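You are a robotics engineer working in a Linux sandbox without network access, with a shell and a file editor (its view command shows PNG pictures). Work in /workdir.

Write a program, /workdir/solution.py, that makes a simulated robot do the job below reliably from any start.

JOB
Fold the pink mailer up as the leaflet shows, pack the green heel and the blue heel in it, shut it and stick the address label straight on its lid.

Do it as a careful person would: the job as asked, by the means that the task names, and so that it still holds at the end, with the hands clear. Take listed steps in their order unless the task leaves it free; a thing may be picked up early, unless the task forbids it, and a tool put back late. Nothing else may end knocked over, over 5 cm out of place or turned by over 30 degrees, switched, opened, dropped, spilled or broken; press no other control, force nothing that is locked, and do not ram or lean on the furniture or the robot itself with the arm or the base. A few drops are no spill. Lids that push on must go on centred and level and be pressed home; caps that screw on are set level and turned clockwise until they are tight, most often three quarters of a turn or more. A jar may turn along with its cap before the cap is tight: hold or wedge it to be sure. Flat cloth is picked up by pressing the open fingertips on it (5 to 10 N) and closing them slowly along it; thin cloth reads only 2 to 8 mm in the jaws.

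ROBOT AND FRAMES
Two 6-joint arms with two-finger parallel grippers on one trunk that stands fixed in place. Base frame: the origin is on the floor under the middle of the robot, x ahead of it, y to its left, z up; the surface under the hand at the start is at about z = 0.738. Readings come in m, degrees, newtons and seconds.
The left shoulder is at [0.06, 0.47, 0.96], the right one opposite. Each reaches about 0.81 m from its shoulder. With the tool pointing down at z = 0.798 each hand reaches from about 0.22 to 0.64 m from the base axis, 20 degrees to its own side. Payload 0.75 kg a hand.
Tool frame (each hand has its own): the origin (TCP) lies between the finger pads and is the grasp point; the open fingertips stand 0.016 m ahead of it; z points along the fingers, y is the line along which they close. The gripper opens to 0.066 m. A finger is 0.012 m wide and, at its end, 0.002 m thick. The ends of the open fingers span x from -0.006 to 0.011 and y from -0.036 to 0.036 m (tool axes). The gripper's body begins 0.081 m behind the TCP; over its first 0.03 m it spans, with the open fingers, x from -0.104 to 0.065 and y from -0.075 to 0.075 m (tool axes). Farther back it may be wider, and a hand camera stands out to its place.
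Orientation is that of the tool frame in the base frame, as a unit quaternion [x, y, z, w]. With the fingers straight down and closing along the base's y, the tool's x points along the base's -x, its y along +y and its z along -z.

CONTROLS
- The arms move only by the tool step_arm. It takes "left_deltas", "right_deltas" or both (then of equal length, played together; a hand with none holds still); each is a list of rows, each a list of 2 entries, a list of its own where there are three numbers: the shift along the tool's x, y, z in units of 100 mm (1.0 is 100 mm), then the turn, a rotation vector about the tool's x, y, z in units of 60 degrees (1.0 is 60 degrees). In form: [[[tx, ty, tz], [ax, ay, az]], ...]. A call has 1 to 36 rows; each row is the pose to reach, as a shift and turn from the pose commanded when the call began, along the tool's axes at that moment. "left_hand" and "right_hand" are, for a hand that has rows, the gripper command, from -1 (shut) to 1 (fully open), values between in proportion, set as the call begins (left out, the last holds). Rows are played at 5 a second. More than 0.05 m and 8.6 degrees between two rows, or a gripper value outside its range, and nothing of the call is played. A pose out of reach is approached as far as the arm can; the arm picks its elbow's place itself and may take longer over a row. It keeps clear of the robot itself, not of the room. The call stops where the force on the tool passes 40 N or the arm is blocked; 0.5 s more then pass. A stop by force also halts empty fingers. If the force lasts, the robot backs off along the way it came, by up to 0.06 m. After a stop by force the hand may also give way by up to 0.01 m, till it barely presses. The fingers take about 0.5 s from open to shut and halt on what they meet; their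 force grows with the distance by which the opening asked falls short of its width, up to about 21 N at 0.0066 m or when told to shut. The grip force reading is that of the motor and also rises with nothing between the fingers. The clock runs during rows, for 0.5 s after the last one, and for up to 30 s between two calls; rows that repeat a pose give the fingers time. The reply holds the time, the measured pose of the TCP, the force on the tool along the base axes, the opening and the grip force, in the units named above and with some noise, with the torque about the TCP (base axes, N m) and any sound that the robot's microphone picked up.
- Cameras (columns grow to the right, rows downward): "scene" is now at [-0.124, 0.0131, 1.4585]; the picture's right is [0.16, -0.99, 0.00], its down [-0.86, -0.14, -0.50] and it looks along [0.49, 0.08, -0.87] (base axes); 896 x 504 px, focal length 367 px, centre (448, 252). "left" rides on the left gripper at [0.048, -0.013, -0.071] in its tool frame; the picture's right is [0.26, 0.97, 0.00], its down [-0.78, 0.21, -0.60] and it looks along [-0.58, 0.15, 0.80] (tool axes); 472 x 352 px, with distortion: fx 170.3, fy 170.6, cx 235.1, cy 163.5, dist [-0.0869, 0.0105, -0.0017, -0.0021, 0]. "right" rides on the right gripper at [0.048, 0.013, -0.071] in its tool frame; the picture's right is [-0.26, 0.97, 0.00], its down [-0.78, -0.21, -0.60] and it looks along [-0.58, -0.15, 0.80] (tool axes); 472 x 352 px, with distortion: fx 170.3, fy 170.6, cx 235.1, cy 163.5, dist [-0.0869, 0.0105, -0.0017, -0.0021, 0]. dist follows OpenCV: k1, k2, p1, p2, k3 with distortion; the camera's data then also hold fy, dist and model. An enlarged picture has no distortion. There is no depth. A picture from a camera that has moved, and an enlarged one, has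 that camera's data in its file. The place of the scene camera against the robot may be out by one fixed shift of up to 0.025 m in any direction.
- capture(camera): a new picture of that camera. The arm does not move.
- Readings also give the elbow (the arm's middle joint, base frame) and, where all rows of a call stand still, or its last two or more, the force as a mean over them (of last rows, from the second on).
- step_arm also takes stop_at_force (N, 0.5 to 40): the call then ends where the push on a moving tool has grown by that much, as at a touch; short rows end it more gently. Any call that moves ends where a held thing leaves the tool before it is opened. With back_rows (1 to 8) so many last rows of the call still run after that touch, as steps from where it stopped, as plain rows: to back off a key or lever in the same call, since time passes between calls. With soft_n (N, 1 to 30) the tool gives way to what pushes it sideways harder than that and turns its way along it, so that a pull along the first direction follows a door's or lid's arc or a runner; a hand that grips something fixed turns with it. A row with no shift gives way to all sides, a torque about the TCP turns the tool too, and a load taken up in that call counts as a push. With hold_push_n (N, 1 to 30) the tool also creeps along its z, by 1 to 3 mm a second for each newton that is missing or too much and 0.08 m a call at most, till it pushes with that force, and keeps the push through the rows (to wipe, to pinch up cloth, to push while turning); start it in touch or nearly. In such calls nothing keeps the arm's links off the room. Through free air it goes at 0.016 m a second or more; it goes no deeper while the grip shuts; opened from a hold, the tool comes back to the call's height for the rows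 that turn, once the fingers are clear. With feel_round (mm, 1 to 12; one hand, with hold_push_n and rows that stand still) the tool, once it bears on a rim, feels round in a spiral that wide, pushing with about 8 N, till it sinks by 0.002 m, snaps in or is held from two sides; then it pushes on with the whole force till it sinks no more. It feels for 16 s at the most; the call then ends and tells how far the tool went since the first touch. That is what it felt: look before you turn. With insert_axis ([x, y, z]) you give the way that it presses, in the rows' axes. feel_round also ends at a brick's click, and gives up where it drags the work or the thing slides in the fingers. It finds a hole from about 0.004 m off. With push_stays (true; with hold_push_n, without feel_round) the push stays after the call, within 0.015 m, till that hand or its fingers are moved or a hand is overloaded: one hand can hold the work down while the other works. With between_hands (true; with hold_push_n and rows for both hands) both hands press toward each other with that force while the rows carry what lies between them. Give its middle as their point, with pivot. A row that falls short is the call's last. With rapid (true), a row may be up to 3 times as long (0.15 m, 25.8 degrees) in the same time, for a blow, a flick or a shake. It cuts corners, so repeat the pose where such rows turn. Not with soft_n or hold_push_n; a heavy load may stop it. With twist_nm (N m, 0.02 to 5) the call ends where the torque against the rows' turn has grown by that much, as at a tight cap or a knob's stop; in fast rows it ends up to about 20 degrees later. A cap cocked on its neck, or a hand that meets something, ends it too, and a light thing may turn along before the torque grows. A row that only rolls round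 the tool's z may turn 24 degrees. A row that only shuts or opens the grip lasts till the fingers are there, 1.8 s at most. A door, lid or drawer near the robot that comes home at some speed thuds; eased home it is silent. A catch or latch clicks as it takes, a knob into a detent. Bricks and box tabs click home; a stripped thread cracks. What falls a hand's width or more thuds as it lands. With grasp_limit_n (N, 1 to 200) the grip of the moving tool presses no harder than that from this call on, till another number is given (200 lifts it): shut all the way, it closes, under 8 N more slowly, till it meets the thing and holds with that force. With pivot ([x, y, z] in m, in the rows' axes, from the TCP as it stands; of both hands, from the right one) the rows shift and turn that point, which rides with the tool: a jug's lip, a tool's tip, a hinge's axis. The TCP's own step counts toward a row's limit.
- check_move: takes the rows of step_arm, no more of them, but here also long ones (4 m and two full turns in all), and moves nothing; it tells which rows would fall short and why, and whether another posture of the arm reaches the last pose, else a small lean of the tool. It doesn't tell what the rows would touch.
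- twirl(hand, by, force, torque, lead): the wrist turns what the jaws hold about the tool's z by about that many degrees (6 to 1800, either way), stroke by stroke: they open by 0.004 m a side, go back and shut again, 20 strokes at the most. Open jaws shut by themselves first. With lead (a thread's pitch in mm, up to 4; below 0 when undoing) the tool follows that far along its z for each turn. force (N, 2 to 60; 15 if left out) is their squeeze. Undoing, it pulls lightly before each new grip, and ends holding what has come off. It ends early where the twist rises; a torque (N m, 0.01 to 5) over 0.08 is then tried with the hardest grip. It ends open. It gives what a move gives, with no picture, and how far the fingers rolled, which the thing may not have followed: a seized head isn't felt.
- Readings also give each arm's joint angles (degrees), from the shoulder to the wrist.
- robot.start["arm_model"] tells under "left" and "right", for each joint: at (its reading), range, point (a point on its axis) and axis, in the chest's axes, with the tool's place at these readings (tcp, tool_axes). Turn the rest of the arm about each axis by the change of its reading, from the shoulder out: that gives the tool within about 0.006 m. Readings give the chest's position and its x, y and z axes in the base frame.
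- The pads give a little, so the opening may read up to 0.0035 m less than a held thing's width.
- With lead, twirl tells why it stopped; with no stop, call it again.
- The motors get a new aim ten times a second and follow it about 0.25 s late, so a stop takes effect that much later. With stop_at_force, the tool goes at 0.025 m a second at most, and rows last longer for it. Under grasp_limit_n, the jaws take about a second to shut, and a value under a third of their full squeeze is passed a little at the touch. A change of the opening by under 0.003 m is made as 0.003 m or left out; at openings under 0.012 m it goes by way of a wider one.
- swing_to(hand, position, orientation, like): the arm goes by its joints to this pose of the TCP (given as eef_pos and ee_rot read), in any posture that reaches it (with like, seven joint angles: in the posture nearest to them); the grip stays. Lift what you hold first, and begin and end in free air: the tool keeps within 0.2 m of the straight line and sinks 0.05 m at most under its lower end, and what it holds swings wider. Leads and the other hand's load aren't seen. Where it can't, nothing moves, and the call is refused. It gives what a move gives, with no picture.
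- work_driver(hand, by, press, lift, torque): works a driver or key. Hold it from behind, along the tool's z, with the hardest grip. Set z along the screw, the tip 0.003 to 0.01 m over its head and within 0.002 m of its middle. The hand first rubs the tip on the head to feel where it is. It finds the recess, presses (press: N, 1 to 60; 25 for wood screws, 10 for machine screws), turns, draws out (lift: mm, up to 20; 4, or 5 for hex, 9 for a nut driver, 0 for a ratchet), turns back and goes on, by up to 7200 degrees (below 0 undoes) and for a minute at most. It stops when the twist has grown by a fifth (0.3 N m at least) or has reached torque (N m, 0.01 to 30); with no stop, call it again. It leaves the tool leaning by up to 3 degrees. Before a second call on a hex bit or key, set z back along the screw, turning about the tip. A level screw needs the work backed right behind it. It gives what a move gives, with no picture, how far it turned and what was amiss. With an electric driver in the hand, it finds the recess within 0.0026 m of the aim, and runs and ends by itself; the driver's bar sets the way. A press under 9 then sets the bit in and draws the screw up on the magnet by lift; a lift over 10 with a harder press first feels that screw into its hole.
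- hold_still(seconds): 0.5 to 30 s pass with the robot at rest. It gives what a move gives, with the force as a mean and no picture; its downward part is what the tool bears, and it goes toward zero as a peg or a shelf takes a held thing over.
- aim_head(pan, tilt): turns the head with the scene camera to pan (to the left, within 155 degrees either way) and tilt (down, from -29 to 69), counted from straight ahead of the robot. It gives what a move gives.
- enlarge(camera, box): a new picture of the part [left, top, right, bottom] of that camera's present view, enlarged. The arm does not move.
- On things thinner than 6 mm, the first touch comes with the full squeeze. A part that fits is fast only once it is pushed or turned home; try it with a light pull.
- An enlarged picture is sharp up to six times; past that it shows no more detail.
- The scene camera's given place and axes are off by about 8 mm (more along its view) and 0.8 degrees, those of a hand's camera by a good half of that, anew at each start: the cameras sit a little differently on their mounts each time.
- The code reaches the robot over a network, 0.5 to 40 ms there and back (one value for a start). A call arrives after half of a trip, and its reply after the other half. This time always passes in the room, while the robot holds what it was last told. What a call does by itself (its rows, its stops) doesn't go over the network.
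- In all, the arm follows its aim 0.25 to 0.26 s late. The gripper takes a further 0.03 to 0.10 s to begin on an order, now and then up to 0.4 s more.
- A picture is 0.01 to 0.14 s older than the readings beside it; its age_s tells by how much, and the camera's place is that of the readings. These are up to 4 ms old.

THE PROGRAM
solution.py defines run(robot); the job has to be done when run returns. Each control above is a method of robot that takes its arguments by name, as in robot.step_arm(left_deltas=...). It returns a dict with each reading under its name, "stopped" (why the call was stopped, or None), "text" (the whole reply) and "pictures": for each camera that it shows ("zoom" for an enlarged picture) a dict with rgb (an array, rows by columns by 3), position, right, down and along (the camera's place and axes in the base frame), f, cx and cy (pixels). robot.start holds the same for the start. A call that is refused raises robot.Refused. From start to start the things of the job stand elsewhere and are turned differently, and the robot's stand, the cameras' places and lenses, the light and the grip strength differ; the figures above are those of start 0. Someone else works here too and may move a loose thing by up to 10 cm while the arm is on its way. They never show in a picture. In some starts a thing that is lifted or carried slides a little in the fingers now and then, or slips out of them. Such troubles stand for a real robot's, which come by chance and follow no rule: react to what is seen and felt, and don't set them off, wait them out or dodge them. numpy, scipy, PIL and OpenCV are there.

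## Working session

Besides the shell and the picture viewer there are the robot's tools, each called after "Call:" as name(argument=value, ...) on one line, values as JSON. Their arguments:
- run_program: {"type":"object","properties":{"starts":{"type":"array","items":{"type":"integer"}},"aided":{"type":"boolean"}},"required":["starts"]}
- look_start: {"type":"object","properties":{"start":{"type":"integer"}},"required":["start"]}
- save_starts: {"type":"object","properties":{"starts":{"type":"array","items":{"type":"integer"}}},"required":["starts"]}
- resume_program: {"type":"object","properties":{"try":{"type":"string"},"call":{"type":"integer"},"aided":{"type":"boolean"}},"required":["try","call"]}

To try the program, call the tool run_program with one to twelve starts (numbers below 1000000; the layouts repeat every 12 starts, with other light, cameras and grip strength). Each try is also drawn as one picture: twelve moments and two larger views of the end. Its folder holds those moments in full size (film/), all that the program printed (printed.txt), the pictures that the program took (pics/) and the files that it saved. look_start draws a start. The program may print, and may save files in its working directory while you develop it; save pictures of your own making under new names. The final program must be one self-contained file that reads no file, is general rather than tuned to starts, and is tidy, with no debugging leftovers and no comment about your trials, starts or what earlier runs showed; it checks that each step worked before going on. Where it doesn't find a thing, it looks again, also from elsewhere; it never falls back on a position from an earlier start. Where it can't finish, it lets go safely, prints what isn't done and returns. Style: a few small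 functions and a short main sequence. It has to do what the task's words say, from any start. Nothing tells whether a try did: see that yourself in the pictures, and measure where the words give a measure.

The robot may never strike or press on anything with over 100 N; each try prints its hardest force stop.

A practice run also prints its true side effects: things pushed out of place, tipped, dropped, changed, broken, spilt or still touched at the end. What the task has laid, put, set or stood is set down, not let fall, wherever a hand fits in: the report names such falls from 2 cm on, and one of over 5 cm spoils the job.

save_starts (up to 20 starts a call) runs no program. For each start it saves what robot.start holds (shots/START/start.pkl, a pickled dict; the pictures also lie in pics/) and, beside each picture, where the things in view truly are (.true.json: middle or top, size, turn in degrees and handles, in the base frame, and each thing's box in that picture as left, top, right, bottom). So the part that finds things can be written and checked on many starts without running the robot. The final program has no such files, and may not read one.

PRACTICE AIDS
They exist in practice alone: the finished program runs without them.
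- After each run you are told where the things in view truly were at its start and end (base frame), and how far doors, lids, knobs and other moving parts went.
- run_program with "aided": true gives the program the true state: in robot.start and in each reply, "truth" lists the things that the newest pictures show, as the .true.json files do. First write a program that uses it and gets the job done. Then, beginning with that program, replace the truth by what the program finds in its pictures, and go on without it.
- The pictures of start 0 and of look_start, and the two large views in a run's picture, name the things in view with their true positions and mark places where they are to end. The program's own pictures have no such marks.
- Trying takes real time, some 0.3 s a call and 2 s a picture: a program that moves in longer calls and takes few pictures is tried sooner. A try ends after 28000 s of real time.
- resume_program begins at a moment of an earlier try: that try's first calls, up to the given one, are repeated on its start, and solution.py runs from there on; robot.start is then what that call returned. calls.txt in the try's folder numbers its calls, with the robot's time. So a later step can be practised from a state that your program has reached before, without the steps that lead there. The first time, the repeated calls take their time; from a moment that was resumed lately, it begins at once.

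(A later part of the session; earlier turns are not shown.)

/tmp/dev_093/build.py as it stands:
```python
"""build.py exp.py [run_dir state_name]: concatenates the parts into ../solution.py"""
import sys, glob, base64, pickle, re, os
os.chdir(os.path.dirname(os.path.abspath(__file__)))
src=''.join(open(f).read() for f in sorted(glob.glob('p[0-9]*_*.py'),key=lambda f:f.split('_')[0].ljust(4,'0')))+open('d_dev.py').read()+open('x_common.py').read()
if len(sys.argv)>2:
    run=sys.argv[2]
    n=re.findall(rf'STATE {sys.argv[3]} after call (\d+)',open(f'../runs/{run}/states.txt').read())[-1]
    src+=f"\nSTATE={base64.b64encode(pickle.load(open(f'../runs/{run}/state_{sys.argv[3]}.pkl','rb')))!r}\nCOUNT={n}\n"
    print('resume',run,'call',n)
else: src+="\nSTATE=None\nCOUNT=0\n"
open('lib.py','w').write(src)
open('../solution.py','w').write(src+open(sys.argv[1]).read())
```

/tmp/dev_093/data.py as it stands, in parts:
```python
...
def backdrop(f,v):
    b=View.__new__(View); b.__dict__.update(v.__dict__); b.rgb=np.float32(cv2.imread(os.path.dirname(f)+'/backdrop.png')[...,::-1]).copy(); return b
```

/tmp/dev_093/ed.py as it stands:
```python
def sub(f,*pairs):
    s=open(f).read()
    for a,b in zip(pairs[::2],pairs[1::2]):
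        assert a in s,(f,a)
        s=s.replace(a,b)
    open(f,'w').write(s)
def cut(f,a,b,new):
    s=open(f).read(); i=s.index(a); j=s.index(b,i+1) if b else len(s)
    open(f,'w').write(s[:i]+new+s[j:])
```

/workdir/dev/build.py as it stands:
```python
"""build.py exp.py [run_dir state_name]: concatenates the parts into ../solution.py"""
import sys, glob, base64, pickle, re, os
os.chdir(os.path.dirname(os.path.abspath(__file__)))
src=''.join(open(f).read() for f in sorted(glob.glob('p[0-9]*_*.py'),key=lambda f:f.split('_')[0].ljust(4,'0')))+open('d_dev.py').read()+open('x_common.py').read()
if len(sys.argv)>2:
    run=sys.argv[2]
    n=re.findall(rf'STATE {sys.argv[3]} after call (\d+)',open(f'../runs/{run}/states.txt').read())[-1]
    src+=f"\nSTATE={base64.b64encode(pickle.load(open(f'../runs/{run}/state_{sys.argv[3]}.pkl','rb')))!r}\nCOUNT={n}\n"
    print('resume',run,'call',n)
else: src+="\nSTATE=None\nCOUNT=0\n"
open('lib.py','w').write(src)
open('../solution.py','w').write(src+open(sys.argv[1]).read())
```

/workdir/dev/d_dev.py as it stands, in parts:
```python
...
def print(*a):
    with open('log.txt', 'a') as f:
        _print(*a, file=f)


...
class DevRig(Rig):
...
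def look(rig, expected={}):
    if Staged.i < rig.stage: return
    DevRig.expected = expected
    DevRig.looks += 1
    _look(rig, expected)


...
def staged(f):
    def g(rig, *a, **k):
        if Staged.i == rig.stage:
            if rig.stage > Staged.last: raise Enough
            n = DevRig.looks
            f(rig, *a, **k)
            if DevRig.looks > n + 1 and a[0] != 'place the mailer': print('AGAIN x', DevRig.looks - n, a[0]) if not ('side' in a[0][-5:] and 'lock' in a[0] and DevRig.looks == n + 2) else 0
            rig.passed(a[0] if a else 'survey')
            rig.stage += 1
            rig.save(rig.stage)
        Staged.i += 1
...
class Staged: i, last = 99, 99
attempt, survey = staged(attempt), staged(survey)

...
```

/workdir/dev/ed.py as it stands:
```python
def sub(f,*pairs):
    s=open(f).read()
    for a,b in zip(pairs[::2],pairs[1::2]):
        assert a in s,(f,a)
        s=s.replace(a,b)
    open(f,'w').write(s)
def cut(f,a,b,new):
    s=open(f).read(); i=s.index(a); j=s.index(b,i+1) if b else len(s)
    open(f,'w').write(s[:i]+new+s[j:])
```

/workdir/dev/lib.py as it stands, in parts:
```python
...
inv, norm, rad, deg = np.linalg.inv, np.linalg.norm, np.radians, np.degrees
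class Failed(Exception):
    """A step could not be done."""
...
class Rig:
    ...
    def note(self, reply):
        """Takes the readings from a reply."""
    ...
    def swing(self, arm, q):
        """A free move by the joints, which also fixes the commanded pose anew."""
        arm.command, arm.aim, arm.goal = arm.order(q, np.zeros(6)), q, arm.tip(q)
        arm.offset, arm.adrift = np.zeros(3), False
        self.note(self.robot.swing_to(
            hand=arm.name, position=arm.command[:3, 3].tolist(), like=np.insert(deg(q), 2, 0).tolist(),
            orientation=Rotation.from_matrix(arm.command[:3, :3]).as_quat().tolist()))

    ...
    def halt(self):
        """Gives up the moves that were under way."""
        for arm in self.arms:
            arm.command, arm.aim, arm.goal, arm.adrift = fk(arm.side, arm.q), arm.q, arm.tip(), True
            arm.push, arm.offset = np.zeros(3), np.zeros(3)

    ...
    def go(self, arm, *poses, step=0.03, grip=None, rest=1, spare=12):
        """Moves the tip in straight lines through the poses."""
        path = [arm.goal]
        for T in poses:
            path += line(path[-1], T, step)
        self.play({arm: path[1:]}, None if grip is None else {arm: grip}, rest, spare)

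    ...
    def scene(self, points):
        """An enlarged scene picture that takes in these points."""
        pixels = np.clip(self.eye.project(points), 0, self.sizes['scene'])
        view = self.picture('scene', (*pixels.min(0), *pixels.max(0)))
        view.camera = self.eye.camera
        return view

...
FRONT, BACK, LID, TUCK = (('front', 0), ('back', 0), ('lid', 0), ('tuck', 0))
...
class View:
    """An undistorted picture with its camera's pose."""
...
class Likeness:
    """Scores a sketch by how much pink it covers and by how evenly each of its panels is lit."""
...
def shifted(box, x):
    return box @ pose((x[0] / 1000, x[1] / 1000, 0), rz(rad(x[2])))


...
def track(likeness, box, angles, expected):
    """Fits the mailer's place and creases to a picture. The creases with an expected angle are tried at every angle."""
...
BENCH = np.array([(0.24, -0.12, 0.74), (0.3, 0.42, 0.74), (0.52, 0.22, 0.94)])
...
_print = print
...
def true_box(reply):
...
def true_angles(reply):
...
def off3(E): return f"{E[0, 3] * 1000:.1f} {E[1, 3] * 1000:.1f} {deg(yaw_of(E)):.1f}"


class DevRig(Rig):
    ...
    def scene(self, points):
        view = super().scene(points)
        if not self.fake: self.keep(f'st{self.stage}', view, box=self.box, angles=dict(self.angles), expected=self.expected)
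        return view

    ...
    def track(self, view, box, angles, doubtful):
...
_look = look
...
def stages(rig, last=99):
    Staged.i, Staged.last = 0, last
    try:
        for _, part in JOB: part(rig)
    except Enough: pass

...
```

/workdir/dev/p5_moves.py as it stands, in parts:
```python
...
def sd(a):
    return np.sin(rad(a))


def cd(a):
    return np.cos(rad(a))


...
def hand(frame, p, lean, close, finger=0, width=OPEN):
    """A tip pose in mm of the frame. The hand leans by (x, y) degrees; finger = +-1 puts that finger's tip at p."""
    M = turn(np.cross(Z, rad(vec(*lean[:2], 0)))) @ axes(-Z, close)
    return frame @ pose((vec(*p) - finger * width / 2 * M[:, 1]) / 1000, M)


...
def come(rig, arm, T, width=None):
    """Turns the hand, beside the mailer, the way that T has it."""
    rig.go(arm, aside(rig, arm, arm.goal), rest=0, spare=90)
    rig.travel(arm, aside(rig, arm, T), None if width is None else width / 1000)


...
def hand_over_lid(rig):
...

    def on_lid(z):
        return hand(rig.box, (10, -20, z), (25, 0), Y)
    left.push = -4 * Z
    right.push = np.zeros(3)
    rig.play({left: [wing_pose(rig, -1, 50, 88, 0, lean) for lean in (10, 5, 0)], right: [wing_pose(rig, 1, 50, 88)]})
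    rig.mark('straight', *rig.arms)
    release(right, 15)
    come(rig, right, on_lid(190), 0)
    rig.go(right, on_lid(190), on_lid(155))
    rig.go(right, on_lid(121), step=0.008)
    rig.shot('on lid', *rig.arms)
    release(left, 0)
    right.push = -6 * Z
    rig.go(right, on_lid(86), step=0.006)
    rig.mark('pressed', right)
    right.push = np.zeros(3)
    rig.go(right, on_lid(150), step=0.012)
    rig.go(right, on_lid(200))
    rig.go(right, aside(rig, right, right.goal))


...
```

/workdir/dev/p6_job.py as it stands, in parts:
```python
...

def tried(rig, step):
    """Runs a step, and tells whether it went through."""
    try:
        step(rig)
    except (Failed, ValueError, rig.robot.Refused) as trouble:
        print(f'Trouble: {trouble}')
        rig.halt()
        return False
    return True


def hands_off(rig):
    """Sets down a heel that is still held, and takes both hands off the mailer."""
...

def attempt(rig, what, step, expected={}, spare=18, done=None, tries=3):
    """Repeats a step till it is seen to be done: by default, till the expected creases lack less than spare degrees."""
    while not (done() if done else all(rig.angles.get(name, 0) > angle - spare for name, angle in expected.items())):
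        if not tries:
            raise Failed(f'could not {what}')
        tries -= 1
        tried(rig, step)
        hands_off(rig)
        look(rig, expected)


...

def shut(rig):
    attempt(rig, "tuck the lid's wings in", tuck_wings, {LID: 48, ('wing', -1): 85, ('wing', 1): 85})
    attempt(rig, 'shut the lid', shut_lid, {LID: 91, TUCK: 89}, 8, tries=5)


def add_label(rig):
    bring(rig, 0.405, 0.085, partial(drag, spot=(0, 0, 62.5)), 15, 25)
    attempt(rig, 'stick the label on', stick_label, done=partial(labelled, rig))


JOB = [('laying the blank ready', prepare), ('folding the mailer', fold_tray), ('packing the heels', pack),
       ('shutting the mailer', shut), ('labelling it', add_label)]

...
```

```bash
cd /workdir; for d in runs/10[5-9]_* runs/11[01]_*; do [ -f $d/log.txt ] && { l=$(grep -B1 "== 17" $d/log.txt | head -1 | sed 's/.*moved//'); p=$(grep -A16 "== 16" $d/log.txt | grep "  pressed" | sed 's/.*g[0-9.]* |//'); s=$(grep "lid seen" $d/log.txt | head -1); [ -n "$l" ] && echo "${d#runs/} $l |$p |$s"; }; done | cut -c1-190; sed -n '/^def bend_tuck/,$p' dev/p5_moves.py
```

```text
108_start55  -2.0 -0.5 -2.2 err -0.1 1.6 -0.2 L48/52 lw90 rw86 | L76 T4 | off -2.0 0.6 -1.1 |  lid seen 53.5 8 | L52 T4 | off 0.2 -1.6 0.2
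109_start48  0.5 -13.5 -5.0 err -0.3 -4.3 0.0 L54 lw88 rw85 | L75 T6 | off 2.2 -5.3 -4.2 |  lid seen 53.5 2 | L52 T6 | off 0.3 4.3 -0.0
109_start49  1.0 -12.5 -3.0 err -0.9 -3.3 0.2 L67/52 T14/4 lw85 rw85 | L75 T4 | off 3.0 -7.3 -2.4 |  lid seen 49.0 14 | L52 T4 | off 0.9 3.3 -0.2
109_start50  1.5 -11.5 -3.3 err -1.8 -3.5 0.1 L45/52 T23/3 lw90 rw90 | L75 T3 | off 3.5 -5.1 -2.6 |  lid seen 45.0 23 | L52 T3 | off 1.8 3.5 -0.1
109_start51  0.5 -7.0 -2.0 err 0.2 -3.0 0.1 L52 lw88 rw88 | L76 T4 | off 0.8 0.6 -1.0 |  lid seen 51.5 4 | L52 T4 | off -0.2 3.0 -0.1
109_start52  2.0 -18.5 -5.0 err -1.0 -4.3 -0.0 L52 lw87 rw86 | L75 T3 rt86 ri93 | off 4.0 -10.3 -4.8 |  lid seen 51.0 6 | L52 T3 rt86 ri93 | off 1.0 4.3 0.0
110_start53  0.0 -26.0 -9.2 err -1.4 -4.3 0.0 L48 T16/5 lw91 rw85 | L72 T5 | off 3.5 -17.1 -8.3 |  lid seen 45.0 16 | L50 T5 | off 1.4 4.3 -0.0
111_start60  0.0 -18.0 -4.5  L48 lw91 rw90 |  |  lid seen 46.5 16 | 
111_start61  2.0 -23.0 -7.5  L48 lw92 rw85 |  |  lid seen 46.0 16 | 
111_start62  -0.5 4.0 -2.3  L46 lw82 rw86 |  |  lid seen 52.5 20 | 
111_start63  2.0 -15.0 -5.3  L52 lw89 rw86 |  |  lid seen 50.0 8 | 
111_start64  0.5 -8.0 -3.0  L54 lw85 rw85 |  |  lid seen 52.5 10 | 
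111_start65  1.0 -29.0 -9.5  L48 lw93 rw86 |  |  lid seen 45.0 6 | 
111_start66  -1.0 -2.5 -1.5  L53 lw90 rw85 |  |  lid seen 54.0 6 | 
111_start67  0.0 -10.0 -3.5  L68 lw85 rw90 |  |  lid seen 49.5 15 | 
111_start68  -0.5 -11.0 -4.0  L56 lw88 rw85 |  |  lid seen 54.0 -0 | 
111_start69  1.0 -26.0 -4.8  L48 lw90 rw90 |  |  lid seen 46.0 7 | 
111_start70  1.0 -11.0 -3.5  L56 lw88 rw91 |  |  lid seen 55.0 -2 | 
111_start71  3.0 -8.0 -4.5  L46 lw90 rw85 |  |  lid seen 52.0 9 | 
def bend_tuck(rig, lid, tuck):
    """Pushes the tuck flap's edge toward the lid's hinge with the side of the shut fingers."""
    arm = rig.right

    def at(lid, tuck, gap=0):
        p = apply(folded({BACK: 90, LID: lid, TUCK: tuck})[TUCK], vec(6, 274, 0))
        T = hand(rig.box, p, (25, np.interp(tuck, (30, 110), (12, -10))), Y)
        return T @ pose(vec(0, -8.5 - 0.9 * gap, 15 - 0.4 * gap) / 1000)
    come(rig, arm, at(lid, tuck, 35), 0)
    rig.go(arm, at(lid, tuck, 35), at(lid, tuck, 10))
    arm.push = rig.box[:3, :3] @ vec(0, 4, -2)
    rig.go(arm, at(lid, tuck), at(lid, tuck + 20), at(48, 60), at(48, 80), at(47, 100), at(45, 124), step=0.007)
    rig.mark('tuck', *rig.arms)
    arm.push = np.zeros(3)
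    rig.go(arm, at(47, 100), at(47, 70), at(47, 60, 25), step=0.01)
    rig.go(arm, up(arm.goal, 50))


def tuck_in(rig):
    """Rolls the tuck flap under with the front finger while the rear one brings the lid down."""
    arm = rig.right

    def at(y, z, lean):
        return hand(rig.box, (6, y + rig.fingertip(rig.left)[1] - 58.3, z), (25, lean), Y, -1, 50)
    rig.go(arm, at(-62, 165, 0), grip=0.05)
    arm.push = rig.box[:3, :3] @ vec(0, 3, -2)
    rig.go(arm, at(-63, 126, -4), at(-54, 106, -8), at(-35, 99, -12), step=0.008)
    rig.mark('rolled', *rig.arms)
    rig.go(arm, at(-35, 99, -12))
    rig.settle(arm, 0.003)
    rig.mark('settled', *rig.arms)
    arm.push[2] = -5
    rig.go(arm, at(-37, 82, -12), at(-46, 70, -12), step=0.005)
    rig.mark('close', *rig.arms)
    arm.push[:2] = 0
    rig.go(arm, at(-58, 67, -5), step=0.004)
    rig.mark('deep', *rig.arms)
    arm.push, arm.offset = np.zeros(3), np.zeros(3)
    rig.go(arm, at(-62, 80, -5), at(-62, 100, -5), at(-58, 135, 0), step=0.012)


def shut_lid(rig):
    """The left hand backs the box while the right one tucks the flap in and presses the lid home."""
    left, right = rig.arms
    sight_lid(rig)
    stop = [hand(rig.box, (0, y, z), (-35, 24), -Y) for y, z in ((79, 125), (79, 45), (59, 45))]
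    come(rig, left, stop[0], 0)
    rig.go(left, *stop)
    bend_tuck(rig, rig.angles[LID], rig.angles[TUCK])
    tuck_in(rig)
    rig.mark('free', right)
    rig.go(right, hand(rig.box, (6, -30, 125), (25, 0), Y), grip=0)
    rig.go(right, up(right.goal, -45), step=0.008)
    right.push = -16 * Z
    rig.go(right, up(right.goal, -15), step=0.004, rest=3)
    rig.mark('shut', right)
    lift_off(rig, right)
    rig.go(left, *stop[::-1], aside(rig, left, stop[0]))
```

```bash
cd /workdir/dev; python3 - <<'EOF'
from ed import sub
sub('p5_moves.py',
"""    def on_lid(z):
        return hand(rig.box, (10, -20, z), (25, 0), Y)
""","""    def on_lid(lid, z=0):
        length = 126 if rig.angles[TUCK] < 40 else 97
        return hand(rig.box, (10, 54 - length * sd(lid), 62 + length * cd(lid) + z), (25, 0), Y)
""",
"""    come(rig, right, on_lid(190), 0)
    rig.go(right, on_lid(190), on_lid(155))
    rig.go(right, on_lid(121), step=0.008)
""","""    come(rig, right, on_lid(49, 55), 0)
    rig.go(right, on_lid(49, 55), on_lid(49, 25))
    rig.go(right, on_lid(49, -7), step=0.008)
""",
"rig.go(right, on_lid(86), step=0.006)","rig.go(right, on_lid(62, -30), step=0.006)",
"""    rig.go(right, on_lid(150), step=0.012)
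    rig.go(right, on_lid(200))
""","""    rig.go(right, on_lid(49, 10), step=0.012)
    rig.go(right, on_lid(49, 60))
""")
EOF
cat > e_sync.py <<'EOF'

@guarded
def run(rig, L, R):
    rig.note(rig.robot.start)
    rig.halt()
    for a in rig.arms: rig.swing(a, a.aim)
    _look(rig, globals().get('EXPECT', {}))
    stages(rig, 18)
    _print(open('log.txt').read())
EOF
cat > e18.py <<'EOF'

@guarded
def run(rig, L, R):
    if rig.gauge is None:
        rig.scene(BENCH); rig.gauge = rig.box @ inv(true_box(rig.reply))
    stages(rig, 18)
    _print(''.join(l for l in open('log.txt') if not l.startswith(('  wings','  bent','  lid |','  straight','  left','  settled','  free'))))
EOF
python3 build.py e_sync.py 113_start72 17
```

```text
resume 113_start72 call 486
```

Call:
resume_program(try="112_start72", call=467, aided=true)

```text
start 72: the program ran to its end; ended at 968 s after 54 calls; force stops 0; side effects: none; picture: runs/118_start72/film.png
truly, at the start (base frame, m): pink mailer middle [0.304, 0.075, 0.739], turned -66.0 degrees; green heel middle [0.401, 0.393, 0.747], turned 170.0 degrees; pink mailer inside top [0.308, 0.076, 0.741], turned -66.0 degrees; blue heel middle [0.52, 0.429, 0.747], turned -83.0 degrees; address label middle [0.539, -0.195, 0.813], turned -77.0 degrees; pink mailer right outer wall middle [0.352, -0.034, 0.739], turned to -0.0 degrees (shut 90.0, open 0.0); pink mailer right back ear middle [0.424, 0.009, 0.739], turned to 0.0 degrees (shut 90.0, open 0.0); pink mailer right wall top middle [0.366, -0.065, 0.739], turned to 0.0 degrees (shut 90.0, open 0.0); pink mailer back wall middle [0.382, 0.109, 0.739], turned to -0.0 degrees (shut 90.0, open 0.0); pink mailer right front ear middle [0.272, -0.058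, 0.739], turned to -0.0 degrees (shut 90.0, open 0.0); pink mailer right inner wall middle [0.38, -0.096, 0.739], turned to 0.0 degrees (shut 90.0, open 0.0); pink mailer front wall middle [0.227, 0.041, 0.739], turned to 0.0 degrees (shut 90.0, open 0.0); pink mailer right lid wing middle [0.498, 0.052, 0.739], turned to 0.0 degrees (shut 90.0, open 0.0); pink mailer left lid wing middle [0.418, 0.233, 0.739], turned to 0.0 degrees (shut 90.0, open 0.0); pink mailer lid middle [0.458, 0.142, 0.739], turned to -0.0 degrees (shut 90.0, open 0.0); pink mailer left back ear middle [0.336, 0.208, 0.739], turned to 0.0 degrees (shut 90.0, open 0.0)
truly, at the end (base frame, m): pink mailer middle [0.394, 0.089, 0.739], turned -91.0 degrees; green heel middle [0.383, 0.062, 0.75], turned 2.0 degrees; pink mailer inside top [0.398, 0.089, 0.741], turned -91.0 degrees; blue heel middle [0.386, 0.12, 0.75], turned 180.0 degrees; address label middle [0.539, -0.195, 0.813], turned -77.0 degrees; pink mailer left wall top middle [0.395, 0.174, 0.8], turned to 88.4 degrees (shut 90.0, open 0.0); pink mailer left back ear middle [0.425, 0.173, 0.768], turned to 89.5 degrees (shut 90.0, open 0.0); pink mailer left outer wall middle [0.395, 0.177, 0.77], turned to 89.5 degrees (shut 90.0, open 0.0); pink mailer left lid wing middle [0.396, 0.166, 0.776], turned to 89.0 degrees (shut 90.0, open 0.0); pink mailer left inner wall middle [0.395, 0.17, 0.77], turned to 91.0 degrees (shut 90.0, open 0.0); pink mailer right wall top middle [0.393, 0.003, 0.8], turned to 88.3 degrees (shut 90.0, open 0.0); pink mailer right outer wall middle [0.393, 0.0, 0.77], turned to 89.5 degrees (shut 90.0, open 0.0); pink mailer right lid wing middle [0.394, 0.011, 0.775], turned to 89.0 degrees (shut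 90.0, open 0.0); pink mailer right inner wall middle [0.393, 0.007, 0.77], turned to 91.0 degrees (shut 90.0, open 0.0); pink mailer right back ear middle [0.423, 0.003, 0.768], turned to 89.5 degrees (shut 90.0, open 0.0); pink mailer lid middle [0.394, 0.089, 0.798], turned to 91.5 degrees (shut 90.0, open 0.0)
truly, parts that move: pink mailer right outer wall turns from 90 (shut) to 0 (open) degrees: -0 at the start, -25.7 to 90.4 on the way, 89.5 at the end; pink mailer right back ear turns from 90 (shut) to 0 (open) degrees: 0 at the start, -41 to 158.2 on the way, 89.5 at the end; pink mailer right wall top turns from 90 (shut) to 0 (open) degrees: 0 at the start, -0.2 to 97.8 on the way, 88.3 at the end; pink mailer back wall turns from 90 (shut) to 0 (open) degrees: -0 at the start, -0 to 152.4 on the way, 91 at the end; pink mailer right front ear turns from 90 (shut) to 0 (open) degrees: -0 at the start, -32.5 to 172 on the way, 89.5 at the end; pink mailer right inner wall turns from 90 (shut) to 0 (open) degrees: 0 at the start, -0.1 to 103.1 on the way, 91 at the end; pink mailer front wall turns from 90 (shut) to 0 (open) degrees: 0 at the start, 0 to 150.3 on the way, 89.3 at the end; pink mailer right lid wing turns from 90 (shut) to 0 (open) degrees: 0 at the start, -0.2 to 95.6 on the way, 89 at the end
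)
  bent | l (-72,28,133) m(0,1,2) F(-8,-6,2) w4.8 g29.1 | r (73,29,134) m(0,2,2) F(12,-4,1) w4.4 g28.9 | L-3 T3 lw94 rw95 | off 1.5 -4.7 -0.1 t3
  lid | l (-73,-16,81) m(-1,1,1) F(-7,-2,9) w3.6 g29.2 | r (72,-17,81) m(0,0,2) F(3,-1,8) w4.4 g28.7 | L54 lw94 rw96 | off 0.7 -3.9 -0.3 t7
  straight | l (-76,-18,81) m(2,-2,-3) F(-1,-2,2) w2.0 g28.9 | r (79,-16,81) m(1,-1,-3) F(-8,2,-4) w4.3 g29.1 | L55 | off 2.7 -3.5 0.7 t6
   ~ box moved -0.1 5.6 -1.4 call 503 r(79,-62,107)
  out | l (-77,-18,81) m(1,-2,-3) F(-3,-2,3) w1.9 g28.7 | r (79,-62,107) m(0,0,-3) F(-6,2,-5) w22.3 g0.0 | L49 T3 | off 2.5 2.1 -0.7
  left | l (-77,-18,81) m(1,-2,-3) F(-3,-1,3) w1.9 g28.6 | r (109,-62,138) m(0,0,-2) F(-7,1,-4) w22.3 g0.1 | L49 T3 | off 2.4 2.0 -0.6
  on lid s2 | l (-77,-18,81) m(1,-2,-3) F(-2,-1,1) w1.9 g29.1 | r (9,-41,142) m(-1,0,5) F(-1,2,5) w0.0 g20.9 | L49 T12 | off 1.6 1.5 -1.1
  out | l (-80,-64,109) m(-1,0,-2) F(4,2,-3) w21.9 g0.1 | r (9,-41,140) m(-1,0,2) F(-2,1,4) w0.0 g21.1 | L50 T12 | off 1.6 1.7 -0.8
  left | l (-110,-64,139) m(-1,0,-2) F(4,1,-3) w21.9 g0.1 | r (9,-41,140) m(-1,0,2) F(-1,1,5) w0.0 g20.6 | L50 T11 | off 1.6 1.7 -0.8
  pressed | r (12,-58,87) m(2,-1,-4) F(-2,1,4) w0.0 g21.3 | L77 T9 | off 1.7 2.2 -0.9
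 look s3 1s cover 0.85 moved 1.0 0.5 -1.0 err -0.6 -1.6 -0.0 L66/53 T23/4 lw85 rw85
== 17 tuck the lid's wings in ok, call 517, t 921
  lid seen 47.5 23 | L53 T4 | off 0.6 1.6 0.0
   ~ box moved -2.4 5.1 2.7 call 525 r(0,-36,70)
  tuck | l (-3,63,43) m(-3,4,-2) F(1,12,-5) w0.0 g22.9 | r (0,-36,70) m(1,1,1) F(10,-9,3) w0.0 g20.9 | L46 T118 | off -1.9 6.9 2.7
  rolled | l (-1,61,43) m(-1,2,-2) F(3,10,-3) w0.0 g22.7 | r (7,-8,106) m(0,1,1) F(9,-7,2) w50.2 g1.8 | L49 T115 | off -3.5 4.8 2.0
  settled | l (-1,61,43) m(-1,2,-2) F(3,11,-4) w0.0 g22.6 | r (7,-7,105) m(-1,1,1) F(9,-8,2) w50.2 g1.4 | L49 T117 | off -3.5 4.8 2.0
  close | l (-1,61,43) m(-1,2,-2) F(4,10,-3) w0.0 g23.3 | r (9,-14,77) m(1,6,2) F(-3,1,8) w51.0 g3.9 | L68 T116 | off -2.9 4.8 2.6
   ~ box moved -1.8 -4.9 -0.9 call 532 r(6,-25,75)
  deep | l (0,60,43) m(0,1,-2) F(4,8,-2) w0.0 g22.8 | r (6,-25,75) m(0,6,5) F(6,-3,6) w51.7 g5.5 | L75 T102 | off -4.5 -0.2 1.7
   ~ box moved 0.9 -3.9 -1.1 call 533 r(5,-31,136)
  free | r (5,-31,136) m(-1,0,1) F(8,-6,0) w49.6 g0.1 | L76 T100 | off -3.5 -4.1 0.6
  shut | r (10,-31,61) m(4,-1,-4) F(1,1,18) w0.0 g22.5 | L92 T88 | off -0.6 -4.0 0.8
 look s5 0s cover 0.97 moved -2.0 -5.0 1.0 err -0.8 -0.9 0.0 L91 T89
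== 18 shut the lid ok, call 540, t 968
```

```bash
cd /workdir/dev; python3 - <<'EOF'
from ed import sub,cut
cut('p6_job.py',"def shut(rig):","def add_label",'''def shut(rig):
    """Shuts the lid, beginning again with its wings where these spring out of the box."""
    wings = {('wing', -1): 85, ('wing', 1): 85}
    for _ in range(5):
        attempt(rig, "tuck the lid's wings in", tuck_wings, wings | {LID: 50}, 14)
        perform(rig, shut_lid, wings | {LID: 91, TUCK: 89})
        if rig.angles[LID] > 83 and rig.angles[TUCK] > 81:
            return
    raise Failed('could not shut the lid')


''')
sub('p6_job.py',"""        tried(rig, step)
        hands_off(rig)
        look(rig, expected)
""","""        perform(rig, step, expected)
""",
"def attempt(rig,",'''def perform(rig, step, expected):
    """Runs a step, takes the hands off and looks at the outcome."""
    tried(rig, step)
    hands_off(rig)
    look(rig, expected)


def attempt(rig,''')
# dev staging: 'shut' is one stage (17); later stages shift by one
sub('d_dev.py',"attempt, survey = staged(attempt), staged(survey)","""_attempt, _shut = attempt, shut
attempt, survey = staged(attempt), staged(survey)


def _plain_shut(rig, what):
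    global attempt
    keep, attempt = attempt, _attempt
    try: _shut(rig)
    finally: attempt = keep


JOB[3] = (JOB[3][0], lambda rig: staged(_plain_shut)(rig, 'shut'))""",
"if not ('side' in a[0][-5:] and 'lock' in a[0] and DevRig.looks == n + 2)","if not (a[0][:4] in ('lock', 'shut', 'crea') and DevRig.looks == n + 2)")
EOF
cat > e_rec.py <<'EOF'

@guarded
def run(rig, L, R):
    rig.note(rig.robot.start)
    rig.halt()
    for a in rig.arms: rig.swing(a, a.aim)
    wings = {('wing', -1): 85, ('wing', 1): 85}
    if rig.robot.start['clock'] < 930: _look(rig, wings | {LID: 50})
    else:
        rig.angles |= wings | {LID: 36}
        rig.box = shifted(rig.box, (0, -32, -6))
        _look(rig, wings | {LID: 91, TUCK: 89})
    try: stages(rig, 17)
    except Failed as e: print('FAILED', e)
EOF
python3 build.py e_rec.py 113_start72 17
```

```text
resume 113_start72 call 486
```

Call:
resume_program(try="112_start72", call=495, aided=true)

```text
start 72: the program ran to its end; ended at 984 s after 38 calls; force stops 0; side effects: none; picture: runs/119_start72/film.png
truly, at the start (base frame, m): pink mailer middle [0.304, 0.075, 0.739], turned -66.0 degrees; green heel middle [0.401, 0.393, 0.747], turned 170.0 degrees; pink mailer inside top [0.308, 0.076, 0.741], turned -66.0 degrees; blue heel middle [0.52, 0.429, 0.747], turned -83.0 degrees; address label middle [0.539, -0.195, 0.813], turned -77.0 degrees; pink mailer right outer wall middle [0.352, -0.034, 0.739], turned to -0.0 degrees (shut 90.0, open 0.0); pink mailer right back ear middle [0.424, 0.009, 0.739], turned to 0.0 degrees (shut 90.0, open 0.0); pink mailer right wall top middle [0.366, -0.065, 0.739], turned to 0.0 degrees (shut 90.0, open 0.0); pink mailer back wall middle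 [0.382, 0.109, 0.739], turned to -0.0 degrees (shut 90.0, open 0.0); pink mailer right front ear middle [0.272, -0.058, 0.739], turned to -0.0 degrees (shut 90.0, open 0.0); pink mailer right inner wall middle [0.38, -0.096, 0.739], turned to 0.0 degrees (shut 90.0, open 0.0); pink mailer front wall middle [0.227, 0.041, 0.739], turned to 0.0 degrees (shut 90.0, open 0.0); pink mailer right lid wing middle [0.498, 0.052, 0.739], turned to 0.0 degrees (shut 90.0, open 0.0); pink mailer left lid wing middle [0.418, 0.233, 0.739], turned to 0.0 degrees (shut 90.0, open 0.0); pink mailer lid middle [0.458, 0.142, 0.739], turned to -0.0 degrees (shut 90.0, open 0.0); pink mailer left back ear middle [0.336, 0.208, 0.739], turned to 0.0 degrees (shut 90.0, open 0.0)
truly, at the end (base frame, m): pink mailer middle [0.351, 0.083, 0.739], turned -70.0 degrees; green heel middle [0.36, 0.053, 0.75], turned 25.0 degrees; pink mailer inside top [0.355, 0.084, 0.741], turned -70.0 degrees; blue heel middle [0.344, 0.115, 0.75], turned -161.0 degrees; address label middle [0.539, -0.195, 0.813], turned -77.0 degrees; pink mailer right lid wing middle [0.399, 0.004, 0.842], turned to 52.5 degrees (shut 90.0, open 0.0); pink mailer right wall top middle [0.38, 0.003, 0.8], turned to 88.7 degrees (shut 90.0, open 0.0); pink mailer tuck flap middle [0.341, 0.079, 0.889], turned to 85.4 degrees (shut 90.0, open 0.0); pink mailer left lid wing middle [0.337, 0.174, 0.843], turned to 51.4 degrees (shut 90.0, open 0.0); pink mailer right outer wall middle [0.381, 0.0, 0.77], turned to 89.5 degrees (shut 90.0, open 0.0); pink mailer right inner wall middle [0.379, 0.006, 0.77], turned to 90.6 degrees (shut 90.0, open 0.0); pink mailer left wall top middle [0.322, 0.163, 0.8], turned to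 91.0 degrees (shut 90.0, open 0.0); pink mailer lid middle [0.383, 0.095, 0.849], turned to 22.4 degrees (shut 90.0, open 0.0); pink mailer left outer wall middle [0.321, 0.166, 0.77], turned to 89.5 degrees (shut 90.0, open 0.0); pink mailer left inner wall middle [0.323, 0.159, 0.77], turned to 88.3 degrees (shut 90.0, open 0.0); pink mailer front wall middle [0.3, 0.064, 0.769], turned to 89.5 degrees (shut 90.0, open 0.0)
truly, parts that move: pink mailer right outer wall turns from 90 (shut) to 0 (open) degrees: -0 at the start, -0 to 89.5 on the way, 89.5 at the end; pink mailer right back ear turns from 90 (shut) to 0 (open) degrees: 0 at the start, 0 to 0 on the way, 0 at the end; pink mailer right wall top turns from 90 (shut) to 0 (open) degrees: 0 at the start, 0 to 88.7 on the way, 88.7 at the end; pink mailer back wall turns from 90 (shut) to 0 (open) degrees: -0 at the start, -0 to 91.3 on the way, 89.7 at the end; pink mailer right front ear turns from 90 (shut) to 0 (open) degrees: -0 at the start, -0 to 89.5 on the way, 89.5 at the end; pink mailer right inner wall turns from 90 (shut) to 0 (open) degrees: 0 at the start, 0 to 90.6 on the way, 90.6 at the end; pink mailer front wall turns from 90 (shut) to 0 (open) degrees: 0 at the start, 0 to 89.5 on the way, 89.5 at the end; pink mailer right lid wing turns from 90 (shut) to 0 (open) degrees: 0 at the start, 0 to 88.2 on the way, 52.5 at the end
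```

Call:
resume_program(try="112_start72", call=519, aided=true)

```text
start 72: the program ran to its end; ended at 1084 s after 54 calls; force stops 1, the hardest at 40 N; side effects: none; picture: runs/120_start72/film.png
truly, at the start (base frame, m): pink mailer middle [0.304, 0.075, 0.739], turned -66.0 degrees; green heel middle [0.401, 0.393, 0.747], turned 170.0 degrees; pink mailer inside top [0.308, 0.076, 0.741], turned -66.0 degrees; blue heel middle [0.52, 0.429, 0.747], turned -83.0 degrees; address label middle [0.539, -0.195, 0.813], turned -77.0 degrees; pink mailer right outer wall middle [0.352, -0.034, 0.739], turned to -0.0 degrees (shut 90.0, open 0.0); pink mailer right back ear middle [0.424, 0.009, 0.739], turned to 0.0 degrees (shut 90.0, open 0.0); pink mailer right wall top middle [0.366, -0.065, 0.739], turned to 0.0 degrees (shut 90.0, open 0.0); pink mailer back wall middle [0.382, 0.109, 0.739], turned to -0.0 degrees (shut 90.0, open 0.0); pink mailer right front ear middle [0.272, -0.058, 0.739], turned to -0.0 degrees (shut 90.0, open 0.0); pink mailer right inner wall middle [0.38, -0.096, 0.739], turned to 0.0 degrees (shut 90.0, open 0.0); pink mailer front wall middle [0.227, 0.041, 0.739], turned to 0.0 degrees (shut 90.0, open 0.0); pink mailer right lid wing middle [0.498, 0.052, 0.739], turned to 0.0 degrees (shut 90.0, open 0.0); pink mailer left lid wing middle [0.418, 0.233, 0.739], turned to 0.0 degrees (shut 90.0, open 0.0); pink mailer lid middle [0.458, 0.142, 0.739], turned to -0.0 degrees (shut 90.0, open 0.0); pink mailer left back ear middle [0.336, 0.208, 0.739], turned to 0.0 degrees (shut 90.0, open 0.0)
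truly, at the end (base frame, m): pink mailer middle [0.392, 0.103, 0.739], turned -82.0 degrees; green heel middle [0.385, 0.066, 0.75], turned 10.0 degrees; pink mailer inside top [0.396, 0.104, 0.741], turned -82.0 degrees; blue heel middle [0.39, 0.129, 0.75], turned -171.0 degrees; address label middle [0.539, -0.195, 0.813], turned -77.0 degrees; pink mailer right lid wing middle [0.423, 0.013, 0.841], turned to 43.6 degrees (shut 90.0, open 0.0); pink mailer left lid wing middle [0.394, 0.193, 0.84], turned to 59.4 degrees (shut 90.0, open 0.0); pink mailer left wall top middle [0.38, 0.187, 0.8], turned to 95.1 degrees (shut 90.0, open 0.0); pink mailer right wall top middle [0.405, 0.019, 0.8], turned to 94.3 degrees (shut 90.0, open 0.0); pink mailer left front ear middle [0.35, 0.183, 0.769], turned to 89.5 degrees (shut 90.0, open 0.0); pink mailer left outer wall middle [0.38, 0.191, 0.77], turned to 89.6 degrees (shut 90.0, open 0.0); pink mailer left inner wall middle [0.381, 0.184, 0.77], turned to 84.7 degrees (shut 90.0, open 0.0); pink mailer right outer wall middle [0.405, 0.015, 0.77], turned to 89.6 degrees (shut 90.0, open 0.0); pink mailer right inner wall middle [0.404, 0.022, 0.77], turned to 85.0 degrees (shut 90.0, open 0.0); pink mailer tuck flap middle [0.376, 0.101, 0.89], turned to 75.3 degrees (shut 90.0, open 0.0); pink mailer lid middle [0.424, 0.108, 0.848], turned to 25.8 degrees (shut 90.0, open 0.0)
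truly, parts that move: pink mailer right outer wall turns from 90 (shut) to 0 (open) degrees: -0 at the start, -0 to 90.5 on the way, 89.6 at the end; pink mailer right back ear turns from 90 (shut) to 0 (open) degrees: 0 at the start, 0 to 0 on the way, 0 at the end; pink mailer right wall top turns from 90 (shut) to 0 (open) degrees: 0 at the start, 0 to 95.2 on the way, 94.3 at the end; pink mailer back wall turns from 90 (shut) to 0 (open) degrees: -0 at the start, -0 to 91.3 on the way, 89.5 at the end; pink mailer right front ear turns from 90 (shut) to 0 (open) degrees: -0 at the start, -0 to -0 on the way, -0 at the end; pink mailer right inner wall turns from 90 (shut) to 0 (open) degrees: 0 at the start, 0 to 90.6 on the way, 85 at the end; pink mailer front wall turns from 90 (shut) to 0 (open) degrees: 0 at the start, 0 to 89.5 on the way, 89.5 at the end; pink mailer right lid wing turns from 90 (shut) to 0 (open) degrees: 0 at the start, 0 to 87.8 on the way, 43.6 at the end
```

```bash
cd /workdir; for r in 119 120; do echo "--- $r"; grep -vE "^  (left|settled|free|close|rolled) " runs/${r}_start72/log.txt | cut -c1-200 | head -45; done
```

```text
--- 119
 look s1 1s cover 0.80 moved -2.5 -37.5 -8.5 err -1.3 0.1 0.2 L39 T-10/3 lw97/87 rw88
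  lid seen 45.0 -10 | L37 T3 lw87 rw87 | off 1.3 -0.1 -0.2
   ~ box moved -1.3 4.5 2.2 call 497 r(-1,-36,71)
  tuck | l (-1,60,43) m(-1,1,-2) F(2,10,-2) w0.0 g23.2 | r (-1,-36,71) m(0,2,2) F(10,-5,3) w0.0 g20.1 | L42 T122 | off -0.0 4.5 2.1
   ~ box moved 3.7 -0.6 6.0 call 501 r(6,-12,108)
   ~ box moved 0.9 -0.2 2.0 call 504 r(11,-8,74)
   ~ box moved -5.2 0.5 -0.2 call 505 r(5,-21,82)
  deep | l (-3,64,45) m(-3,5,0) F(0,11,0) w0.0 g23.2 | r (5,-21,82) m(-2,7,12) F(13,-6,16) w49.5 g0.1 | L21 T143 rw53 | off 1.2 5.6 12.5 t3
   ~ box moved 13.0 -17.0 23.6 call 506 r(8,-29,130)
   ~ box moved -7.2 5.7 -4.7 call 507 r(6,-30,126)
   ~ box moved -1.4 7.1 -2.7 call 508 r(5,-32,84)
  shut | r (7,-32,74) m(1,-2,9) F(8,-4,19) w0.0 g20.7 | L24 T122 rw53 | off 5.1 -3.0 29.4 t4
 look s3 1s cover 0.82 moved -10.0 42.0 27.5 err 8.8 48.4 -0.3 B98/90 L111/22 T-4/85 lw58/51 rw20/52
   ! left hand out of reach, approached as far as the arm can: row 29 (row 29: the arm would meet the robot's body; short by 0.011 m and 6.0 degrees)
Trouble: a pose was out of reach
 look s4 1s cover 0.82 moved 0.0 0.0 0.0 err 8.9 48.5 -0.4 F122/90 L110/22 T-3/85 lw58/51 rw20/52
   ! left hand out of reach, approached as far as the arm can: row 1 (row 1: the arm would meet the robot's body; short by 0.004 m and 3.0 degrees)
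Trouble: a pose was out of reach
 look s5 1s cover 0.82 moved 0.0 0.0 0.0 err 8.9 48.5 -0.4 F122/90 L110/22 T-3/85 lw58/51 rw20/52
   ! left hand out of reach, approached as far as the arm can: row 1 (row 1: the arm would meet the robot's body; short by 0.006 m and 5.0 degrees)
Trouble: a pose was out of reach
 look s6 1s cover 0.82 moved 0.0 0.0 0.0 err 8.9 48.5 -0.4 F122/90 L110/22 T-3/85 lw58/51 rw19/52
FAILED could not tuck the lid's wings in
--- 120
 look s1 1s cover 0.84 moved -3.0 -1.0 26.0 err 0.3 13.8 -0.2 L32/23 T78/86 lw58/51 rw60/52
   ~ box moved 1.7 3.6 -0.6 call 496 l(-96,1,109) r(97,1,109)
  wings | l (-96,1,108) m(0,1,0) F(-3,1,4) w2.6 g29.2 | r (97,2,110) m(0,1,1) F(2,-4,3) w2.6 g29.2 | L22 T87 lw48 rw48 | off 1.5 -9.1 -0.4
  bent | l (-82,3,109) m(-9,9,4) F(-29,0,15) w6.5 g29.0 | r (89,7,111) m(17,12,6) F(21,-5,8) w6.6 g28.7 | L23 T87 lw72 rw71 | off 4.6 -7.5 0.6 t3
   ! stopped in row 15 (left hand): the force on the tool passed its limit at 40 N (the readings are from after the stop); the commanded pose is now the me
Trouble: stopped in row 15 (left hand): the force on the tool passed its limit at 40 N (the readings are from after the stop); the commanded pose is now the measured one
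   ~ box moved -16.6 23.8 -12.2 call 501 l(-79,0,105)
   ~ box moved -9.2 1.4 -2.0 call 502 l(-210,11,150)
   ~ box moved 8.0 2.0 -2.0 call 503 r(89,2,107)
 look s2 1s cover 0.84 moved -3.5 63.5 -15.5 err -3.5 43.4 0.2 L48/23 T72/88 lw66/52 rw94/43
   ! left hand out of reach, approached as far as the arm can: row 17 (row 17: the arm would meet the robot's body; short by 0.004 m and 2.0 degrees)
Trouble: a pose was out of reach
 look s3 1s cover 0.85 moved 2.0 -0.5 -0.0 err -1.5 42.9 0.2 L48/23 T70/88 lw64/52 rw56/43
   ~ box moved -1.4 11.5 1.5 call 521 l(-95,-10,91) r(95,-11,93)
  wings | l (-95,-10,91) m(2,0,-1) F(0,0,2) w2.0 g28.9 | r (95,-11,93) m(-2,-1,2) F(4,-4,2) w2.4 g28.9 | L24 T88 li87 lw45 rt95 ri85 rw46 | off 0.0 -31.4 1.4 t1
  bent | l (-86,-5,89) m(-13,9,2) F(-18,2,11) w6.0 g29.0 | r (81,-7,90) m(8,7,3) F(24,-9,8) w5.6 g28.9 | L25 T86 lt93 li86 lw73 rt94 ri85 rw75 | off -1.3 -27.0 1.1 t2
  lid | l (-83,-8,87) m(-10,9,8) F(-10,2,21) w6.5 g29.3 | r (79,-8,89) m(7,9,9) F(11,1,16) w5.3 g28.6 | L25 T86 lt93 li86 lw78 rt95 ri84 rw77 | off -1.2 -26.0 1.1
   ~ box moved 10.3 -4.1 4.7 call 525 l(-75,-17,89) r(85,-6,91)
  straight | l (-75,-17,89) m(3,-2,4) F(-10,-7,12) w1.9 g29.0 | r (85,-6,91) m(7,10,7) F(-3,8,0) w2.9 g29.0 | L21 T85 lt93 li86 lw80 rt94 ri85 rw83 | off 9.2 -29.9 5.8 t2
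   ~ box moved -4.6 -6.2 -4.7 call 526 r(80,-63,108)
  out | l (-75,-16,88) m(3,-1,4) F(-4,-2,9) w1.9 g28.9 | r (80,-63,108) m(2,-1,-2) F(-5,3,-4) w21.9 g0.0 | L23 T84 lt93 li86 lw85 rt94 ri85 rw53 | off 5.2 -36.6 1.1 t2
  on lid s4 | l (-77,-15,87) m(1,0,2) F(-3,1,7) w1.9 g29.1 | r (5,-15,161) m(-5,4,42) F(1,3,29) w0.0 g22.8 | L26 T83 lt93 li86 lw85 rt94 rw52 | off 4.5 -34.1 1.9 t3
   ~ box moved -0.5 7.4 2.8 call 533 l(-80,-65,108)
  out | l (-80,-65,108) m(-1,-1,-2) F(5,2,-5) w21.9 g0.0 | r (3,-15,158) m(-7,4,40) F(1,1,23) w0.0 g22.7 | L26 T75 lt95 li85 lw70 rt94 rw49 | off 3.8 -26.7 4.7
   ~ box moved -3.2 2.9 -1.3 call 535 r(0,-15,157)
  pressed | r (0,-15,157) m(-10,16,80) F(2,4,37) w0.0 g22.2 | L28 T75 lt96 li84 lw64 rt94 rw44 | off 0.1 -24.1 3.6
 look s5 1s cover 0.85 moved 2.5 9.5 3.2 err -1.2 37.2 0.2 L48/26 T60/75 lw68/59 rw58/44
FAILED could not tuck the lid's wings in
```

```bash
cd /workdir/dev; cat > t_sprung.py <<'EOF'
import lib, glob, pickle
from lib import *
print=lib._print
def load(f):
    d=pickle.load(open(f[:-3]+'pkl','rb')); v=View.__new__(View)
    v.rgb=np.float32(cv2.imread(f)[...,::-1]); v.f,v.centre,v.camera=d['f'],d['centre'],d['camera']
    b=View.__new__(View); b.rgb=np.float32(cv2.imread(f.rsplit('/',1)[0]+'/backdrop.png')[...,::-1])
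    return v,b,d
SPR={LID:22,('wing',-1):51,('wing',1):51,TUCK:86}
for f in ['119_start72/s003','120_start72/s001','120_start72/s002','120_start72/s005','119_start72/s001','118_start72/s003','118_start72/s005']:
    v,b,d=load(glob.glob(f'../runs/{f}*.png')[0]); L=Likeness(v,b); ta=true_angles(d)
    for e in (d['expected'],SPR):
        B,a,c=track(L,d['box'],d['angles'],e)
        print(f,'score %.3f'%(L(B,a)/L.area),'cover %.2f'%c,'err',off3(inv(d['true'])@B),[f"{a.get(k,0):.0f}/{ta.get(k,-1):.0f}" for k in SPR])
    print('   truth score %.3f'%(L(d['true'],d['angles']|ta)/L.area))
EOF
python3 t_sprung.py
```

```text
119_start72/s003 score 0.905 cover 0.82 err 8.8 48.4 -0.3 ['111/22', '58/51', '20/52', '-4/85']
119_start72/s003 score 1.034 cover 0.86 err -1.0 6.1 -0.3 ['22/22', '56/51', '56/52', '80/85']
   truth score 1.032
120_start72/s001 score 0.969 cover 0.84 err -0.8 10.4 -0.5 ['36/23', '85/51', '85/52', '-4/86']
120_start72/s001 score 1.080 cover 0.81 err -1.8 -4.1 -0.2 ['24/23', '58/51', '56/52', '86/86']
   truth score 1.076
120_start72/s002 score 1.086 cover 0.84 err -3.5 43.4 0.2 ['48/23', '66/52', '94/43', '72/88']
120_start72/s002 score 1.127 cover 0.82 err -0.4 -0.9 -0.1 ['24/23', '57/52', '48/43', '98/88']
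   truth score 1.037
120_start72/s005 score 1.119 cover 0.85 err -1.2 37.2 0.2 ['48/26', '68/59', '58/44', '60/75']
120_start72/s005 score 1.116 cover 0.84 err -0.7 19.6 -0.1 ['40/26', '68/59', '56/44', '72/75']
   truth score 0.529
119_start72/s001 score 0.736 cover 0.76 err -1.4 1.0 0.4 ['0/37', '0/87', '0/87', '18/3']
119_start72/s001 score 0.850 cover 0.77 err -0.6 -0.9 0.4 ['45/37', '92/87', '90/87', '-12/3']
   truth score 0.691
118_start72/s003 score 1.060 cover 0.85 err -0.6 -1.6 -0.0 ['66/53', '85/88', '85/88', '23/4']
118_start72/s003 score 1.057 cover 0.84 err -1.1 -1.6 0.5 ['45/53', '90/88', '90/88', '29/4']
   truth score 1.006
118_start72/s005 score 1.208 cover 0.97 err -0.8 -0.9 0.0 ['91/91', '85/89', '85/89', '89/-1']
118_start72/s005 score 1.205 cover 0.97 err -0.8 -0.9 0.0 ['101/91', '61/89', '76/89', '86/-1']
   truth score 1.054
```

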